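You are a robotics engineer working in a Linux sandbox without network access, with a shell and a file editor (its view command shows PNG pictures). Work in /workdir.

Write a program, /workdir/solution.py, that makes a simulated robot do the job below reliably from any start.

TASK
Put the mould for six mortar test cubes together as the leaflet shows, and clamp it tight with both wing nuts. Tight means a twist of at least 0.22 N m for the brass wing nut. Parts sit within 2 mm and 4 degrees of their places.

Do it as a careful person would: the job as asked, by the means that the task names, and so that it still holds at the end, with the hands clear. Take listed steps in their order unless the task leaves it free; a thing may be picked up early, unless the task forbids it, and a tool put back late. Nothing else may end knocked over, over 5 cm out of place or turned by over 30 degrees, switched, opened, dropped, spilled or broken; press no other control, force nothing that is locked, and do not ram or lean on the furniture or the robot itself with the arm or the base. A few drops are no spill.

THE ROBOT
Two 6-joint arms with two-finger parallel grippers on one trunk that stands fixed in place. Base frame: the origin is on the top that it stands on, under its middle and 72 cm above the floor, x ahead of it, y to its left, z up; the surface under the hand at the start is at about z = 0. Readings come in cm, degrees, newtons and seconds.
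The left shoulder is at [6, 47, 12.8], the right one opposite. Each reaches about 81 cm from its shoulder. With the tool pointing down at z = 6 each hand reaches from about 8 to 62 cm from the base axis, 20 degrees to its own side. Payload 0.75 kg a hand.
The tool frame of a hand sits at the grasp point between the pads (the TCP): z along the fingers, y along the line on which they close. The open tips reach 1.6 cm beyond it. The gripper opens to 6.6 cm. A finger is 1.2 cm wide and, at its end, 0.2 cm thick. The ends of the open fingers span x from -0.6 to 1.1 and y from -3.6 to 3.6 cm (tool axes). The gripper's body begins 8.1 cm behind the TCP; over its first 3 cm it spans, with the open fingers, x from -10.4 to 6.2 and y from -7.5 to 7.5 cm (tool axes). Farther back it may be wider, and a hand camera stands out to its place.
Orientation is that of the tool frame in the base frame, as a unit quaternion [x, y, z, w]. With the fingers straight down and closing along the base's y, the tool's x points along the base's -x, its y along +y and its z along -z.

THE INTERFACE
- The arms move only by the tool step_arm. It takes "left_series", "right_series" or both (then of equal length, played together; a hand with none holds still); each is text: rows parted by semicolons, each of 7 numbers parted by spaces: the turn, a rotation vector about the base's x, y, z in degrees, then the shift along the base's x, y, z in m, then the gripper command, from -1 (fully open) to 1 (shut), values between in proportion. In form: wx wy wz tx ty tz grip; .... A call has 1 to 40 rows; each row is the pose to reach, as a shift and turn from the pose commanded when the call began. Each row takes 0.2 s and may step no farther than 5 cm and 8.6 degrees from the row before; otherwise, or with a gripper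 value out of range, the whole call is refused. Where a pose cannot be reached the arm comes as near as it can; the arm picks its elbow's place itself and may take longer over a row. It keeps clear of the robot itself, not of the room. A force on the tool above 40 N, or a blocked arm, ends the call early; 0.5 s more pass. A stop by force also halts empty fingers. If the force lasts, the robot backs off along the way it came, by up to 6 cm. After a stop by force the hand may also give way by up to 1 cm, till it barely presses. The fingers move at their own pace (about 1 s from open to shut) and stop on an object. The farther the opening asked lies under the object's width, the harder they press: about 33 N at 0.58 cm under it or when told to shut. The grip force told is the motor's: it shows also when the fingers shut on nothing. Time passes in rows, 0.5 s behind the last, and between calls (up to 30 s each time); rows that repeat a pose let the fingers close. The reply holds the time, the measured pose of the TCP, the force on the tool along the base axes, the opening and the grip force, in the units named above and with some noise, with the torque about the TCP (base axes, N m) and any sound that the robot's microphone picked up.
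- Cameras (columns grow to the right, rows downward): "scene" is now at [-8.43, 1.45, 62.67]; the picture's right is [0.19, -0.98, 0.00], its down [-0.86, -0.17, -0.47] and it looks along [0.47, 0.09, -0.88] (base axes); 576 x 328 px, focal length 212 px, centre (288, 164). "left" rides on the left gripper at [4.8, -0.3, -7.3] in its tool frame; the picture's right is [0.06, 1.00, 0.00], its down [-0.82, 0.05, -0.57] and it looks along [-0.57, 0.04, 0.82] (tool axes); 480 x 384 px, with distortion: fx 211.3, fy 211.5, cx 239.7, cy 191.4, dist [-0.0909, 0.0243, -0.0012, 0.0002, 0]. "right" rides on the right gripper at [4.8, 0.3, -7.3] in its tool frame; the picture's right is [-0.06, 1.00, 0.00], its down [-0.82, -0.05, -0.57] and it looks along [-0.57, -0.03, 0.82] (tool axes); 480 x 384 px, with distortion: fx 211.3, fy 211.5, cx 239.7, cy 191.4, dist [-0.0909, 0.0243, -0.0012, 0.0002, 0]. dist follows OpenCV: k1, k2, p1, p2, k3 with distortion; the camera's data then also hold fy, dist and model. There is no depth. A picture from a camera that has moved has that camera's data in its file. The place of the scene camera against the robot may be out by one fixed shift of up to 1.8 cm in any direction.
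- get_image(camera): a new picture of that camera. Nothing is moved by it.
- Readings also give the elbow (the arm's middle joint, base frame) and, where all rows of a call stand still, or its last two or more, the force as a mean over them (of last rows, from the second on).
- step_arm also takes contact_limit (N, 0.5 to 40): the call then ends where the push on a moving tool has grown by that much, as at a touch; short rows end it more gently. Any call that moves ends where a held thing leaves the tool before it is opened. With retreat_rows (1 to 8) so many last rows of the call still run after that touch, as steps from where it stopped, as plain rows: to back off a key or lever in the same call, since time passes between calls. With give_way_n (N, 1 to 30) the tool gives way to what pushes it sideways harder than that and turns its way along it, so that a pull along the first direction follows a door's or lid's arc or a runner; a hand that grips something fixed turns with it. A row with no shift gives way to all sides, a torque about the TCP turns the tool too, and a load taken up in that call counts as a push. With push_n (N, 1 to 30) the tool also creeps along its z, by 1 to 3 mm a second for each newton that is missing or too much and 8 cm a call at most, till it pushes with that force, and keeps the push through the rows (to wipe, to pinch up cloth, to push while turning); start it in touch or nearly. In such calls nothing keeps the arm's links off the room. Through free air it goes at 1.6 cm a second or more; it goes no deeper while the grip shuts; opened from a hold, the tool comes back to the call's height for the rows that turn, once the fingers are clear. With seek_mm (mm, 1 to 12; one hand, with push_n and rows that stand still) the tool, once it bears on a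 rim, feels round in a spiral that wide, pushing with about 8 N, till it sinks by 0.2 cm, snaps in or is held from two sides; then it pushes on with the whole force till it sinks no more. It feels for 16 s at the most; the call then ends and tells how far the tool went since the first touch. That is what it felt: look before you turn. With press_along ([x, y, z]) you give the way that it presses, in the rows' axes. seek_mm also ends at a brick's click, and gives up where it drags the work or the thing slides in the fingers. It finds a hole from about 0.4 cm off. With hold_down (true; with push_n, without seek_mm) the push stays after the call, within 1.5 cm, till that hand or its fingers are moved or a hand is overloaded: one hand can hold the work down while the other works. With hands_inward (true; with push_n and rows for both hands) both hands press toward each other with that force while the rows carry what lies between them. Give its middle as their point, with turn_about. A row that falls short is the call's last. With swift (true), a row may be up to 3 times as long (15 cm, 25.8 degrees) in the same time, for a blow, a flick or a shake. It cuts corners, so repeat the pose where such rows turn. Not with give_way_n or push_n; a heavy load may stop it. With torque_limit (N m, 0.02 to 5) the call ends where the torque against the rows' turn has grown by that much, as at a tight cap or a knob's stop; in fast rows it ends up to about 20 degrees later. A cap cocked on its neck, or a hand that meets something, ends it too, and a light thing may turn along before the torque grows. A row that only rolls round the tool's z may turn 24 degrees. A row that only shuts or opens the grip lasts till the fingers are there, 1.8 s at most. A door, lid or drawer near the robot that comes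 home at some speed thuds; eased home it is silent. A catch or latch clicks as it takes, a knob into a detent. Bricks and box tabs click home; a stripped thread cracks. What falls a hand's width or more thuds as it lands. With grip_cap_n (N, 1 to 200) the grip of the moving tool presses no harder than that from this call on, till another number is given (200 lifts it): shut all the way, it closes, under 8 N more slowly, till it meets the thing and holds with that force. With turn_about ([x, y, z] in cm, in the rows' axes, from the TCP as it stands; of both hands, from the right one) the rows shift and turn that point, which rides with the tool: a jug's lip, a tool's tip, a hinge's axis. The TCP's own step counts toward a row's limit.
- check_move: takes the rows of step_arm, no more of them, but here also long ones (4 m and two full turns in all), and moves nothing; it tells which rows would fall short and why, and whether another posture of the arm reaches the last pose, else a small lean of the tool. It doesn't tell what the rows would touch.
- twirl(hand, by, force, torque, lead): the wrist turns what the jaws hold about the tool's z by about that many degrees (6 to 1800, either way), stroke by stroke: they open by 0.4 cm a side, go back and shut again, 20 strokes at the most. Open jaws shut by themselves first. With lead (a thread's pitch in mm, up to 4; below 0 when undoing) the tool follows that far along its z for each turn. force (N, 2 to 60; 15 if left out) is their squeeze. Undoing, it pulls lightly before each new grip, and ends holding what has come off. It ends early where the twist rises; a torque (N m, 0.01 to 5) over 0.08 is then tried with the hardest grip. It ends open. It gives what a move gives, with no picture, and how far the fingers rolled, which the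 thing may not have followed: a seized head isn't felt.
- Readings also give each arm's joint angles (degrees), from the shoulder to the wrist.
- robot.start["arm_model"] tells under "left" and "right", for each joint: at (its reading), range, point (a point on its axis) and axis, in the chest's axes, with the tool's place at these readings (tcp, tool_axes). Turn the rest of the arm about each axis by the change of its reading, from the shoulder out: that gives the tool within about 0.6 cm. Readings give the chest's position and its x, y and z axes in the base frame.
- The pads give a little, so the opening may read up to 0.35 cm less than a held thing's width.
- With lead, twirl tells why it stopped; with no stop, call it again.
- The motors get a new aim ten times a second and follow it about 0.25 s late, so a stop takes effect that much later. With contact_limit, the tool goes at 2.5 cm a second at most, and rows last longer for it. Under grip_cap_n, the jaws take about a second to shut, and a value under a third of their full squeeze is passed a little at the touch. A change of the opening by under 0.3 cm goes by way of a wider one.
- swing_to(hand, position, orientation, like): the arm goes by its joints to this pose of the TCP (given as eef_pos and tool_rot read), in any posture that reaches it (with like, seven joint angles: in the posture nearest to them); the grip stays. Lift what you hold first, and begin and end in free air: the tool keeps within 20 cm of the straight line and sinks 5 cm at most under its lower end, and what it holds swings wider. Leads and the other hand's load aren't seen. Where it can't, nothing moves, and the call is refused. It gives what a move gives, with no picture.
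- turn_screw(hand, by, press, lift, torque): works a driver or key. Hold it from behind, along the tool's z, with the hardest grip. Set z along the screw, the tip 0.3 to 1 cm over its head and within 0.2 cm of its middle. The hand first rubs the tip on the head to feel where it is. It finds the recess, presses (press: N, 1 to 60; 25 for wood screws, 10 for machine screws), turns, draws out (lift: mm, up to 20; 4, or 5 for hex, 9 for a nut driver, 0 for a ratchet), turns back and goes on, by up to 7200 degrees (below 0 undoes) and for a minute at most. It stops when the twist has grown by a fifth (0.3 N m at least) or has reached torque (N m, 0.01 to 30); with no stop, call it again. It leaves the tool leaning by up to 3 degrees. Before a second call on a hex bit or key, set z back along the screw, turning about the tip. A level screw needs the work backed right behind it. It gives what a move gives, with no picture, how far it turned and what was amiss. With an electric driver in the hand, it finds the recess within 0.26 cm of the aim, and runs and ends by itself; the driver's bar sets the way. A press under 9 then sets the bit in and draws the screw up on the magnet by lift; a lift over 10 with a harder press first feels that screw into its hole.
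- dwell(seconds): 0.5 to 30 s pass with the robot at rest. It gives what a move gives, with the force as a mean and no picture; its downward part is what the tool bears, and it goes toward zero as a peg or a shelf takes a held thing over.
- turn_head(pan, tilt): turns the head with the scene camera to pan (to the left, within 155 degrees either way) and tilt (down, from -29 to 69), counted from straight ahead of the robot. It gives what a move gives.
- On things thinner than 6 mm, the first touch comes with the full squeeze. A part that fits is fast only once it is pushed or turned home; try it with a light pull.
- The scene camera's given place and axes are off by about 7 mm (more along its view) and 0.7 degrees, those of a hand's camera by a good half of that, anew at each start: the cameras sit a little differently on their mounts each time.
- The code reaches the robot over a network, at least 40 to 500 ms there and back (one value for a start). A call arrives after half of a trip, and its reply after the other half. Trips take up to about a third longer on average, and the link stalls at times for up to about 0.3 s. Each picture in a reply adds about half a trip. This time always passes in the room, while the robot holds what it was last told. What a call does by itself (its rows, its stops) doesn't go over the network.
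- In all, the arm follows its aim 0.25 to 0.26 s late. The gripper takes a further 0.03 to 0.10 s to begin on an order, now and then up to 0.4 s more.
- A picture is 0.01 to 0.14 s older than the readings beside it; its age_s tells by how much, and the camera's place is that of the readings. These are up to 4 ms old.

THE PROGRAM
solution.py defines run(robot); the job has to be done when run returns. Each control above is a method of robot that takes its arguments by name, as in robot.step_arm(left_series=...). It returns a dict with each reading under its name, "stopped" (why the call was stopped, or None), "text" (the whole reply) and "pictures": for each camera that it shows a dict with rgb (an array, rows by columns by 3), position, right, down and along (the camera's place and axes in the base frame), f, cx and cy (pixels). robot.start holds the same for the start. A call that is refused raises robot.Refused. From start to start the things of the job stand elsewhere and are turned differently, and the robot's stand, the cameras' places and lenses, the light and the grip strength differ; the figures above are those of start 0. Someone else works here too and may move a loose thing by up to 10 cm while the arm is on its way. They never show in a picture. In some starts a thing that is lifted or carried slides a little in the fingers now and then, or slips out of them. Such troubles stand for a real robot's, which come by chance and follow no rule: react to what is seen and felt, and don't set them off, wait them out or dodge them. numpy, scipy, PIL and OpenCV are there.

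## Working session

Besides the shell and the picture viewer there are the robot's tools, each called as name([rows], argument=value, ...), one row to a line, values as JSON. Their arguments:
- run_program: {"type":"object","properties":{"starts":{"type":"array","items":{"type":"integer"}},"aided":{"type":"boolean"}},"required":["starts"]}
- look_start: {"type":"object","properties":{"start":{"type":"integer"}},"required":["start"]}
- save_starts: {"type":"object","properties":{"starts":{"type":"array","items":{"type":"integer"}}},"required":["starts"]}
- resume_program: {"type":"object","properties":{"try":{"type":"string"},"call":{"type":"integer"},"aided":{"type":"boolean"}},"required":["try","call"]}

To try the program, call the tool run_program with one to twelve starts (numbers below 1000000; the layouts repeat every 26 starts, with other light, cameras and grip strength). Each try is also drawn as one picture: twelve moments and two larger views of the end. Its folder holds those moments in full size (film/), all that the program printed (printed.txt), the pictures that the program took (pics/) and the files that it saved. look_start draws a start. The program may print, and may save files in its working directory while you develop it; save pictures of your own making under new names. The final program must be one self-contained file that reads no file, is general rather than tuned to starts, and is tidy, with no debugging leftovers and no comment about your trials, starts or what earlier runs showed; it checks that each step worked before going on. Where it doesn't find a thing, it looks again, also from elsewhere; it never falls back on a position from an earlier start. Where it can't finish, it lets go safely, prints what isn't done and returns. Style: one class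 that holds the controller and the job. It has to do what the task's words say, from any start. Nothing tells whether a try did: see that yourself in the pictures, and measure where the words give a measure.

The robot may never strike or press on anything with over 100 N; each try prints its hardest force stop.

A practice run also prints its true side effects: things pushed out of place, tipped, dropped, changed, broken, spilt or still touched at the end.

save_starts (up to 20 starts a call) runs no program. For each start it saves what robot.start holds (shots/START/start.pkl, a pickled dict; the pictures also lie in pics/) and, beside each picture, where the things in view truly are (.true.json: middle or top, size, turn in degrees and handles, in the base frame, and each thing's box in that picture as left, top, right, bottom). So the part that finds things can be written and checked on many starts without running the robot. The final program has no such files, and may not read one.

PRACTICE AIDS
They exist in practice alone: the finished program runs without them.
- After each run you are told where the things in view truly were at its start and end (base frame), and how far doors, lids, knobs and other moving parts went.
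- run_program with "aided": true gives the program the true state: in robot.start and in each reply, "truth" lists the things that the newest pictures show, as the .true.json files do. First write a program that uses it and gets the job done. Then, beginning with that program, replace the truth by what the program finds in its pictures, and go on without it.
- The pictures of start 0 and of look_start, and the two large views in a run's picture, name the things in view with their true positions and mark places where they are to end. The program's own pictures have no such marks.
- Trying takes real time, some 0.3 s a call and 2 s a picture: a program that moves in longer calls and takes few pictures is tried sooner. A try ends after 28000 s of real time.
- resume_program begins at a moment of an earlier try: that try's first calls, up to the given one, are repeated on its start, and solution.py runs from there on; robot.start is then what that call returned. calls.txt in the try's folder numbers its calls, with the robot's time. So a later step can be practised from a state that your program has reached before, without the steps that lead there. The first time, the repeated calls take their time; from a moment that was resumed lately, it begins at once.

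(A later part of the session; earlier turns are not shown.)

```bash
cd /workdir && ls && wc -l src/*.py && ls runs | tail -20
```

```text
dev
pics
runs
shots
solution.py
src
start0
  533 src/p1_geometry.py
  430 src/p2_core.py
  182 src/p3_motion.py
  697 src/p4_job.py
 1842 total
025_start0
025_start10
025_start15
025_start2
025_start24
025_start7
026_start0
026_start10
026_start15
026_start2
026_start24
026_start7
027_start15
027_start27
027_start29
027_start30
027_start31
027_start34
027_start37
027_start38
```

```bash
cd /workdir && cat src/p1_geometry.py
```

```text
"""Put the mould for six mortar cubes together and clamp it with both wing nuts.

Lengths are in cm and angles in radians unless a name says otherwise.  One Kalman filter holds the
poses of the parts, the errors of the joints and the mounts of the cameras; it is fed by fitting the
edges of the parts' models to the pictures.  A part's frame has its origin in the middle of its foot,
x across the mould, y along it and z up.
"""
from contextlib import suppress
from itertools import combinations, islice, product
from types import SimpleNamespace as Record

import cv2
import numpy as np
from scipy.spatial import ConvexHull, cKDTree
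from scipy.spatial.transform import Rotation

DEG = np.pi / 180
X, Y, Z = np.eye(3)
SAME = np.eye(4)


# ---------------------------------------------------------------------------- poses

def unit(v):
    return v / np.maximum(np.linalg.norm(v, axis=-1, keepdims=True), 1e-9)


def frame(rotation, place=(0, 0, 0)):
    pose = np.eye(4)
    pose[:3, :3], pose[:3, 3] = rotation, place
    return pose


def turn(vector):
    return cv2.Rodrigues(np.asarray(vector, float))[0]


def turn_vector(rotation):
    return Rotation.from_matrix(rotation).as_rotvec()


def spin(vector):
    return frame(turn(vector))


def level(x=0.0, y=0.0, z=0.0, yaw=0.0):
    return frame(turn(yaw * Z), (x, y, z))


def both_ways(x, y, z):
    return [level(x, y, z), level(x, y, z, np.pi)]


def about(point, vector):
    """A turn about an axis through a point."""
    return level(*point) @ spin(vector) @ level(*-point)


def nudge(step):
    return frame(turn(step[3:]), step[:3])


def inverse(pose):
    return frame(pose[:3, :3].T, -pose[:3, :3].T @ pose[:3, 3])


def apply(pose, points):
    return points @ pose[:3, :3].T + pose[:3, 3]


def gap(goal, pose):
    """Shift and turn, along the base axes, that take pose to goal."""
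    return np.r_[goal[:3, 3] - pose[:3, 3], turn_vector(goal[:3, :3] @ pose[:3, :3].T)]


def angle_between(pose, other):
    return np.linalg.norm(gap(pose, other)[3:])


def adjoint(pose):
    """Takes a small step in the pose's own axes to a twist about the base origin."""
    result = np.zeros((6, 6))
    result[:3, :3] = result[3:, 3:] = pose[:3, :3]
    result[:3, 3:] = np.cross(pose[:3, 3], pose[:3, :3].T).T
    return result


def heading(pose):
    return np.arctan2(pose[1, 0] - pose[0, 1], pose[0, 0] + pose[1, 1])


def tilt_of(tool):
    """How far a tool leans from pointing straight down, in degrees."""
    return np.arccos(np.clip(-tool[2, 2], -1, 1)) / DEG


def wrap(angle):
    return (angle + np.pi) % (2 * np.pi) - np.pi


def ramp(value, low, high):
    return np.clip((value - low) / (high - low), 0, 1)


DOWN = spin(np.pi * Y)
CUBE_TURNS = Rotation.create_group('O').as_matrix()


def hand_at(place, yaw, lean=0.0):
    """A tool pose: its camera looks towards yaw, and its fingers lean that way from straight down."""
    return level(*place, yaw) @ spin(-lean * Y) @ DOWN


# ---------------------------------------------------------------------------- shapes

EDGE, HOLE, ROD = range(3)


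def edge(a, b, face, other_face, kind=EDGE, radius=0.0):
    """Rows of point, direction, both faces' normals, radius, kind and spacing along one edge."""
    a, b = np.asarray(a, float), np.asarray(b, float)
    length = np.linalg.norm(b - a)
    count = max(1, round(length / 0.2 - 0.8))
    return [np.r_[a + (b - a) * (k + 1) / (count + 1), unit(b - a), face, other_face, radius, kind, length / count]
            for k in range(count)]


def ring(centre, radius, kind=EDGE):
    rows = []
    for angle in np.arange(14) * np.pi / 7:
        out = turn(angle * Z) @ X
        rows.append(np.r_[centre + radius * out, np.cross(Z, out), Z, -out if kind == HOLE else out,
                          0, kind, radius * np.pi / 7])
    return [rows]


def rod(x, y, low, high, radius, kind=ROD):
    return [edge((x, y, low), (x, y, high), Z, Z, kind, side * radius) for side in (1, -1)]


def prism(outline, low, high, axes=np.eye(3), foot=True):
    """Edges of an anticlockwise outline drawn out from low to high along the third of the axes."""
    corners = np.c_[outline, np.zeros(len(outline))]
    along = unit(np.roll(corners, -1, 0) - corners)
    convex = np.cross(along, np.roll(along, -1, 0))[:, 2] > 0
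    corners, normals, up = corners @ axes, np.cross(along, Z) @ axes, axes[2]
    edges = []
    for i in range(len(corners)):
        j = (i + 1) % len(corners)
        edges.append(edge(corners[i] + high * up, corners[j] + high * up, up, normals[i]))
        if foot:
            edges.append(edge(corners[i] + low * up, corners[j] + low * up, -up, normals[i]))
            if convex[i]:
                edges.append(edge(corners[j] + low * up, corners[j] + high * up, normals[i], normals[j]))
    return edges


def rectangle(x, y):
    return [(-x, -y), (x, -y), (x, y), (-x, y)]


def box(low, high):
    return np.array(list(product(*zip(low, high))), float)


def block(x, y, high, low=0.0, at=(0, 0)):
    return box((-x, -y, low), (x, y, high)) + (*at, 0)


def shape(colour, edges, solids, blocks=(), halo=-0.015):
    """Edges to fit, convex solids that take up room and hide what is behind them, and blocks to search for."""
    rows = np.array([np.r_[row, number] for number, rows in enumerate(edges) for row in rows]).reshape(-1, 16)
    hulls = [ConvexHull(corners) for corners in solids]
    planes = [np.unique(hull.equations.round(5), axis=0) for hull in hulls]
    most = max(len(p) for p in planes)
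    cloud = [np.linspace(a, b, int(np.linalg.norm(b - a) / 0.4) + 2)
             for hull in hulls for facet in hull.simplices for a, b in combinations(hull.points[np.sort(facet)], 2)]
    corners = np.vstack(solids)
    return Record(colour=colour, point=rows[:, :3], along=rows[:, 3:6], face=rows[:, 6:9], other_face=rows[:, 9:12],
                  radius=rows[:, 12], kind=rows[:, 13], spacing=rows[:, 14], number=rows[:, 15], halo=halo,
                  planes=np.array([np.resize(p, (most, 4)) for p in planes]), cloud=np.unique(np.vstack(cloud), axis=0),
                  corners=corners, low=corners.min(0), high=corners.max(0), middle=(corners.min(0) + corners.max(0)) / 2,
                  half=np.ptp(corners, axis=0) / 2, blocks=blocks)


PLATE_TOP, WALL_HEIGHT, STUD_TOP, PIN_TOP = 1.0, 5.0, 8.1, 2.6
STUD_Y, WALL_X, YOKE_FOOT = 10.8, 6.2, 5.2
GROOVES = (-8.4, -2.8, 2.8, 8.4)
RACK_PLACES = list(product((-4.3, 4.3), (-6.3, -2.1, 2.1, 6.3)))
RACK_FLOOR = 0.4
UPRIGHT = np.array([X, Z, -Y])


def plate_shape():
    edges = prism(rectangle(8.17, 13.47), 0, 0.96, foot=False)
    solids = [block(8.2, 13.5, 0.96)]
    for side in (1, -1):
        edges += rod(0, side * STUD_Y, 1.8, 7.8, 0.4)
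        solids.append(block(0.3, 0.3, 8.0, at=(0, side * STUD_Y)))
        for x, y in ((0, 5.6), (WALL_X, STUD_Y), (-WALL_X, STUD_Y)):
            edges += rod(x, side * y, 1.2, 2.3, 0.245)
            solids.append(block(0.17, 0.17, PIN_TOP, at=(x, side * y)))
    return shape('grey', edges, solids, [block(8.2, 13.5, PLATE_TOP)])


def wall_shape(colour, half, hole, both_sides):
    """A wall whose grooves face +x, or both ways."""
    side = [(0.6, -half)]
    for y in GROOVES:
        side += [(0.6, y - 0.34), (0.3, y - 0.34), (0.3, y + 0.34), (0.6, y + 0.34)]
    side.append((0.6, half))
    outline = side + ([(-x, -y) for x, y in side] if both_sides else [(-0.6, half), (-0.6, -half)])
    edges = prism(outline, 0, WALL_HEIGHT)
    for y in (hole, -hole):
        edges += ring(y * Y + WALL_HEIGHT * Z, 0.29, HOLE)
    solids = [box((-0.3 if both_sides else -0.6, -half, 0), (0.3, half, WALL_HEIGHT))]
    solids += [box((-0.6, side[i][1], 0), (0.6, side[i + 1][1], WALL_HEIGHT)) for i in range(0, 17, 4)]
    return shape(colour, edges, solids, [block(0.6, half, WALL_HEIGHT)])


def partition_shape():
    """A slab whose top and foot are chamfered all round."""
    chamfer, edges = 0.125, []
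    corners = np.c_[rectangle(2.75, 0.3), np.zeros(4)]
    inner = corners - chamfer * np.sign(corners)
    for i, (out, last_out) in enumerate(((-X, Y), (-Y, -X), (X, -Y), (Y, X))):
        edges.append(edge(corners[i - 1] + chamfer * Z, corners[i - 1] + (5 - chamfer) * Z, out, last_out))
        for up, end in ((Z, 5 * Z), (-Z, 0 * Z)):
            edges.append(edge(inner[i - 1] + end, inner[i] + end, up, unit(up + out)))
            edges.append(edge(corners[i - 1] + end - chamfer * up, corners[i] + end - chamfer * up, out, unit(up + out)))
    solid = np.vstack([block(2.75, 0.3, 5 - chamfer, chamfer), block(2.75 - chamfer, 0.3 - chamfer, 5)])
    return shape('shiny', edges, [solid], [block(2.75, 0.3, 5.0)])


def rack_shape():
    return shape('grey', [], [block(8, 8, 1.6)], [block(2.75, 0.3, 5.4, 1.6, at) for at in RACK_PLACES])


def yoke_shape():
    outline = [(-7.6, 0), (-6.9, 0), (-6.9, 0.8), (6.9, 0.8), (6.9, 0), (7.6, 0), (7.6, 1.8), (-7.6, 1.8)]
    solids = [block(7.6, 1.2, 1.8, 0.8)] + [block(0.35, 1.2, 1.8, at=(x, 0)) for x in (7.25, -7.25)]
    return shape('red', prism(outline, -1.2, 1.2, UPRIGHT) + ring(1.8 * Z, 0.47, HOLE), solids, solids[:1])


def nut_shape():
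    wing = [(0.65, 0.4), (2.0, 1.25), (2.0, 2.03), (1.71, 2.28), (1.13, 2.28), (0.6, 1.13)]
    edges = ring(1.13 * Z, 0.8) + ring(1.13 * Z, 0.425, HOLE) + rod(0, 0, 0, 1.13, 0.8, EDGE)
    solids = [np.array([turn(k * np.pi / 5 * Z) @ (0.8, 0, z) for k in range(10) for z in (0, 1.13)])]
    for axes in (UPRIGHT, UPRIGHT * (-1, -1, 1)):
        edges += prism(wing, -0.2, 0.2, axes)
        solids.append(np.array([(*corner, side) for corner in wing for side in (0.2, -0.2)]) @ axes)
    blocks = [block(0.7, 0.7, 1.13)] + [block(0.55, 0.25, 2.2, 0.9, (x, 0)) for x in (1.45, -1.45)]
    return shape('brass', edges, solids, blocks)


def finger_shape(side):
    """One finger in the tool's axes, with its pad at y = 0."""
    mirror = np.array([1, side, 1])
    outlines = [((-0.195, 0.018, 1.35), (-2.139, 0.559, -4.0), (-1, -1, 0)),
                ((-0.15, -0.007, 1.518), (0.70, -0.008, 1.622), (0, 0, 1)),
                ((0.94, 0.323, 1.3), (1.792, 2.207, -3.0), (0.5, 1, 0))]
    edges = [edge(a * mirror, b * mirror, unit(out * mirror), -unit(out * mirror)) for a, b, out in outlines]
    blade = [(-0.2, 0, 1.52), (-0.2, 0.2, 1.52), (0.75, 0, 1.62), (0.75, 0.2, 1.62), (0.95, 0, 1.3), (0.95, 0.32, 1.3),
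             (-3.25, 0.85, -7), (-3.05, 2.25, -7), (1.8, 2.25, -2.95), (2.05, 0.35, -3.5), (1.9, 2.85, -7)]
    knuckle = [(1.7, 2.2, -2.9), (2.1, 0.35, -3.6), (3.1, 0.6, -4.9), (3.2, 2.0, -4.7), (1.9, 3.3, -4.7),
               (3.3, 3.1, -5.6), (3.2, 0.7, -6.6), (-1.9, 4.9, -7.5), (2.9, 3.9, -7), (-1.9, 0.9, -7.5)]
    return shape('black', edges, [np.array(blade) * mirror, np.array(knuckle) * mirror], halo=0.14)


SHAPES = {'plate': plate_shape(), 'rack': rack_shape(), 'partition': partition_shape(), 'yoke': yoke_shape(),
          'nut': nut_shape(), 'middle wall': wall_shape('green', 9.5, 5.6, True),
          'outer wall': wall_shape('blue', 12.0, STUD_Y, False)}
FINGERS = {side: finger_shape(side) for side in (1, -1)}
GRIPPER = shape('black', [], [box((-3.5, -7.5, -22), (6.2, 7.5, -8.1)), box((-10.4, -2.5, -20), (0, 2.5, -8.1)),
                              box((3.5, -2.2, -8.1), (6.2, 2.2, -7))])
TRUNK = shape('black', [], [block(4, 4, 30), block(6, 6, 13, at=(6, 47)), block(6, 6, 13, at=(6, -47))])


def hand_bodies(tool, opening):
    return [(FINGERS[side], tool @ level(y=side * opening / 2)) for side in (1, -1)] + [(GRIPPER, tool)]


def cloud_of(bodies):
    return np.vstack([apply(pose, body.cloud) for body, pose in bodies])


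def room(bodies, others):
    """About the least distance, up to 1.5, between two sets of shapes at their poses."""
    least = 1.5
    for solid, points in ((bodies, cloud_of(others)), (others, cloud_of(bodies))):
        for body, pose in solid:
            local = apply(inverse(pose), points)
            local = local[(np.abs(local - body.middle) < body.half + least).all(1)]
            heights = np.tensordot(local, body.planes[..., :3], (1, 2)) + body.planes[..., 3]
            least = heights.max(-1).min(initial=least)
    return least


# ---------------------------------------------------------------------------- pictures

def camera_frame(data):
    axes = np.array([data['right'], data['down'], data['along']]).T
    return frame(Rotation.from_matrix(axes).as_matrix(), data['position'])


def project(lens, points):
    """Pixels of points given in the camera's axes."""
    depth = np.maximum(points[..., 2], 0.3)
    x, y = points[..., 0] / depth, points[..., 1] / depth
    k1, k2, p1, p2 = lens.distortion[:4]
    r2 = np.minimum(x * x + y * y, 4)
    scale = 1 + k1 * r2 + k2 * r2 * r2
    return np.stack([lens.fx * (x * scale + 2 * p1 * x * y + p2 * (r2 + 2 * x * x)) + lens.cx,
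                     lens.fy * (y * scale + 2 * p2 * x * y + p1 * (r2 + 2 * y * y)) + lens.cy], -1)


def ground(lens, camera, pixels, height):
    """Where the rays of pixels meet a level plane."""
    matrix = np.array([[lens.fx, 0, lens.cx], [0, lens.fy, lens.cy], [0, 0, 1]])
    flat = cv2.undistortPoints(np.asarray(pixels, float).reshape(-1, 1, 2), matrix, lens.distortion)[:, 0]
    rays = np.c_[flat, np.ones(len(flat))] @ camera[:3, :3].T
    return camera[:3, 3] + rays * ((height - camera[2, 3]) / np.minimum(rays[:, 2], -1e-3))[:, None]


def sample(image, pixels, method=cv2.INTER_LINEAR):
    pixels = pixels.astype(np.float32)
    return cv2.remap(image, pixels[..., 0], pixels[..., 1], method, borderMode=cv2.BORDER_REPLICATE)


def hidden(body, eye, points):
    """Which points a shape hides from the eye, all in the shape's frame."""
    with np.errstate(all='ignore'):
        near, far = (body.low - 0.2 - eye) / (points - eye), (body.high + 0.2 - eye) / (points - eye)
        result = np.minimum(near, far).max(1).clip(0) < np.maximum(near, far).min(1).clip(None, 1)
        normals, offsets = body.planes[..., :3], body.planes[..., 3] - body.halo
        start, end = normals @ eye + offsets, np.tensordot(points[result], normals, (1, 2)) + offsets
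        crossing = start / (start - end)
    enters = np.where(start > 0, np.where(end < 0, crossing, 2), 0).max(-1)
    leaves = np.where((start <= 0) & (end > 0), crossing, 1).min(-1)
    result[result] = (enters < leaves).any(-1)
    return result


def chroma(rgb):
    logs = np.log(np.maximum(rgb, 0) + 12.0)
    return logs[..., ::2] - logs[..., 1:2]


def likeness(colour, rgb, table):
    """From 0 to 1: how well pixels have a named colour, judged against the table's chroma."""
    if colour == 'black':
        return ramp(rgb.max(-1), 95, 65)
    red, blue = np.moveaxis(chroma(rgb) - table, -1, 0)
    if colour == 'blue':
        return ramp(blue - red, 0.48, 0.7) * ramp(blue, 0.15, 0.3)
    if colour == 'green':
        return ramp(-red - blue, 0.12, 0.35) * ramp(-red, 0.12, 0.25)
    if colour == 'red':
        return ramp(red + 0.5 * blue, 0.22, 0.45) * ramp(red, 0.2, 0.35)
    if colour == 'shiny':
        return ramp(np.abs(blue - red - 0.15), 0.55, 0.4) * ramp(red + blue, -0.35, -0.2) * ramp(rgb.max(-1), 35, 60)
    if colour == 'bright':
        return likeness('grey', rgb, table) * ramp(rgb.max(-1) / np.median(rgb[rgb.max(-1) > 70].max(-1)), 0.6, 0.85)
    if colour == 'brass':
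        return ramp(-blue, 0.1, 0.28) * ramp(red, -0.2, -0.08) * ramp(red, 0.6, 0.45)
    return ramp(blue - red, 0.05, 0.17) * ramp(blue - red, 0.7, 0.5) * ramp(blue, -0.02, 0.05)


def contrast(view, blocks, rotations, origins):
    """For each pose: by how much the view's mask is stronger inside the blocks' outline than outside."""
    points, inner, outer, faces = [], [], [], []
    for corners in blocks:
        middle, half = corners.mean(0), np.ptp(corners, axis=0) / 2
        for i, j, k in ((0, 1, 2), (0, 2, 1), (1, 2, 0)):
            count = int(np.ceil(half[k] / 1.3))
            for a, b, step in product((1, -1), (1, -1), (np.arange(count) + 0.5) * 2 / count - 1):
                pair = np.array([a * np.eye(3)[i], b * np.eye(3)[j]])
                points.append(middle + (pair.sum(0) + step * np.eye(3)[k]) * half)
                inner.append(points[-1] - pair.sum(0) * np.minimum(half * 0.9, 0.6))
                outer.append(points[-1] + pair.sum(0) * min(0.8, 0.4 + half[:2].min() / 2))
                faces.append(pair * half[k] / count)
    eyes = np.einsum('nji,nj->ni', rotations, view.camera[:3, 3] - origins)
    facing = np.einsum('mfi,nmi->nmf', faces, eyes[:, None] - points)
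    weight = (facing[..., 0] * facing[..., 1] < 0) * np.abs(faces).sum((1, 2))
    turned = np.swapaxes(view.camera[:3, :3].T @ rotations, 1, 2)
    offset = ((origins - view.camera[:3, 3]) @ view.camera[:3, :3])[:, None]
    inside, outside = (sample(view.mask, project(view.lens, np.array(p) @ turned + offset)) for p in (inner, outer))
    return ((inside - 0.7 * outside) * weight).sum(1) / (weight.sum(1) + 1e-9)


def distinct(scores, features, apart, count=14):
    """Indices of the best scores whose features lie apart."""
    best, left = [], np.argsort(-scores)
    while len(left) and len(best) < count:
        best.append(left[0])
        left = left[np.linalg.norm(features[left] - features[left[0]], axis=1) > apart]
    return best


def edge_peaks(picture, marks, reach):
    """Offsets in pixels along each mark's normal, and how much like the expected edge each one looks."""
    steps = np.arange(-reach - 2, reach + 2.1, 0.5)
    lines = marks.pixel[:, None] + steps[:, None] * marks.normal[:, None]
    sideways = marks.normal[:, None, ::-1] * (1, -1)
    colours = sum(sample(picture.image, lines + k * sideways, cv2.INTER_CUBIC) for k in (-1, 0, 1)) / 3
    change = colours[:, 4:-2] - colours[:, 2:-4]
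    light = change.mean(2)
    size = np.sqrt(light ** 2 + 6 * change.var(2))
    before, here, after = size[:, :-2], size[:, 1:-1], size[:, 2:]
    peak = (here > before) & (here >= after)
    offsets = steps[4:-4] + peak * 0.25 * (before - after) / np.minimum(before - 2 * here + after, -1e-6)
    strength = (here / (colours[:, 4:-4].mean(2) + 25)) ** 2
    scores = peak * strength / (strength + 0.07 ** 2)
    scores[(marks.kind[:, None] != EDGE) & (light[:, 1:-1] > 0)] *= 0.05
    for colour in set(marks.colour):
        rows = marks.colour == colour
        match = likeness(colour, colours[rows], picture.table)
        scores[rows] *= 0.05 + 0.95 * np.maximum(match[:, :-8], match[:, 2:-6])
    return offsets, scores


def best_guess(spread, scores, reach, random):
    """The standard normal vector z for which the pixel offsets spread @ z meet most edges."""
    values, vectors = np.linalg.eigh(spread.T @ spread / len(spread))
    values, vectors = values[-6:], vectors[:, -6:]
    spread = spread @ vectors
    mean, covariance = np.zeros(6), np.diag(1 / (1 / 1.7 + values / (0.6 * reach) ** 2))
    rows = np.arange(len(spread)) * (scores.shape[1] + 2)
    for blur in np.geomspace(max(1.2, reach / 7), 1.0, 7):
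        field = cv2.GaussianBlur(scores.astype(np.float32), (8 * int(2 * blur) + 1, 1), 2 * blur) * 5 * blur
        field = np.log(np.pad(field.clip(0, 1), ((0, 0), (1, 1)), constant_values=0.1) + 0.3).ravel()
        tries = random.multivariate_normal(mean, covariance, 1200)
        columns = np.clip((tries @ spread.T + reach) * 2 + 1.5, 0, scores.shape[1] + 1).astype(int)
        merit = field[rows + columns].sum(1) * min(0.5, 60 / len(rows)) - 0.5 * (tries ** 2).sum(1)
        best = tries[np.argsort(-merit)[:50]]
        mean, covariance = best[:12].mean(0), np.cov(best.T) * 1.4
    return vectors @ mean


def nearest_edges(offsets, scores, expected, width):
    """For each mark the offset of the edge near the expected one, and the trust in it from 0 to 1."""
    weights = scores * np.exp(-0.5 * ((offsets - expected[:, None]) / width) ** 2)
    total = weights.sum(1) + 1e-9
    return (weights * offsets).sum(1) / total, total / (total + 0.1)


def condition(mean, covariance, rows, values, weights):
    """A Gaussian's mean and covariance given rows @ state = values, each with the weight 1 / variance."""
    weighted = rows.T * weights
    covariance = np.linalg.solve(np.eye(len(mean)) + covariance @ (weighted @ rows), covariance)
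    covariance = (covariance + covariance.T) / 2
    return mean + covariance @ (weighted @ (values - rows @ mean)), covariance


# ---------------------------------------------------------------------------- arms

JOINTS = [0, 1, 3, 4, 5, 6]
DEAD_BAND = np.array([0.15, 1.1, 0.32, 0.11, 0.19, 0.17]) * DEG
WRIST_LENGTH, WRIST_REACH, NEAREST = 19.97, 57.0, 17.5


def forward(arm, joints):
    """The tool's pose at these joint angles, and each joint's twist about the base origin."""
    pose, points, axes = SAME, [], []
    for point, axis, angle in zip(arm.points, arm.axes, joints - arm.home):
        points.append(apply(pose, point))
        axes.append(pose[:3, :3] @ axis)
        rotation = turn(axis * angle)
        pose = pose @ frame(rotation, point - rotation @ point)
    return pose @ arm.home_tool, np.c_[np.cross(points, axes), axes].T


def tool_jacobian(pose, twists):
    return np.vstack([twists[:3] + np.cross(twists[3:].T, pose[:3, 3]).T, twists[3:]])


def backward(arm, goal, joints):
    """Joint angles, found from the given ones, that bring the tool as near to goal as it can come."""
    scale = np.repeat([1.0, 20.0], 3)
    for _ in range(25):
        pose, twists = forward(arm, joints)
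        jacobian = tool_jacobian(pose, twists) * scale[:, None]
        step = np.linalg.solve(jacobian.T @ jacobian + 0.3 * np.eye(6), jacobian.T @ (gap(goal, pose) * scale))
        joints = joints + step / max(1.0, np.abs(step).max() / 0.4)
        if np.abs(step).max() < 2e-4:
            break
    return joints


def wrist_from_shoulder(arm, pose):
    return pose[:3, 3] - WRIST_LENGTH * pose[:3, 2] - arm.shoulder


def bearing(arm, pose):
    """The way in which the arm points when the tool has this pose."""
    return np.arctan2(*wrist_from_shoulder(arm, pose)[1::-1])


def hand_angles(arm, pose):
    """The tool's yaw, counted within half a turn of the arm's bearing, and its tilt vector."""
    upright = pose @ DOWN
    yaw = bearing(arm, pose) + wrap(heading(upright) - bearing(arm, pose))
    return yaw, turn_vector(turn(-yaw * Z) @ upright[:3, :3])


def usual_posture(arm, joints):
    """Whether the joints are clear of their ends, and the wrist is bent the usual way."""
    return (joints[4] > 18 * DEG and abs(joints[3]) < 2.0
            and (np.abs(joints - arm.limits.mean(1)) < np.ptp(arm.limits, axis=1) / 2 - 7 * DEG).all())


def within_limits(arm, pose):
    """Whether the arm's usual posture gives this tool pose."""
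    swing = bearing(arm, pose) - bearing(arm, arm.home_tool)
    twist = hand_angles(arm, pose)[0] - hand_angles(arm, arm.home_tool)[0] - swing
    joints = backward(arm, pose, arm.home + np.r_[swing, 0, 0, 0, 0, twist] * np.sign(arm.axes[:, 2]))
    return np.abs(gap(pose, forward(arm, joints)[0])).max() < 0.05 and usual_posture(arm, joints)


def grip_command(opening):
    return float(np.clip(1 - opening / 3.3, -1, 1))


def line(arm, start, goal, pace):
    """Tool poses for the rows of a straight move that starts and ends gently."""
    (yaw, tilt), (last_yaw, last_tilt) = hand_angles(arm, start), hand_angles(arm, goal)
    shift = goal[:3, 3] - start[:3, 3]
    turning = np.hypot(last_yaw - yaw, np.linalg.norm(last_tilt - tilt))
    count = int(np.ceil(max(np.linalg.norm(shift) / pace, turning / (6.5 * DEG), 0.5)))
    speeds = np.r_[0.3, 0.7, np.ones(count - 1), 0.65, 0.35, 0.12] if count > 1 else np.array([0.7, 0.3])
    return [level(*start[:3, 3] + part * shift, yaw + part * (last_yaw - yaw))
            @ spin(tilt + part * (last_tilt - tilt)) @ DOWN for part in np.cumsum(speeds) / speeds.sum()]
```

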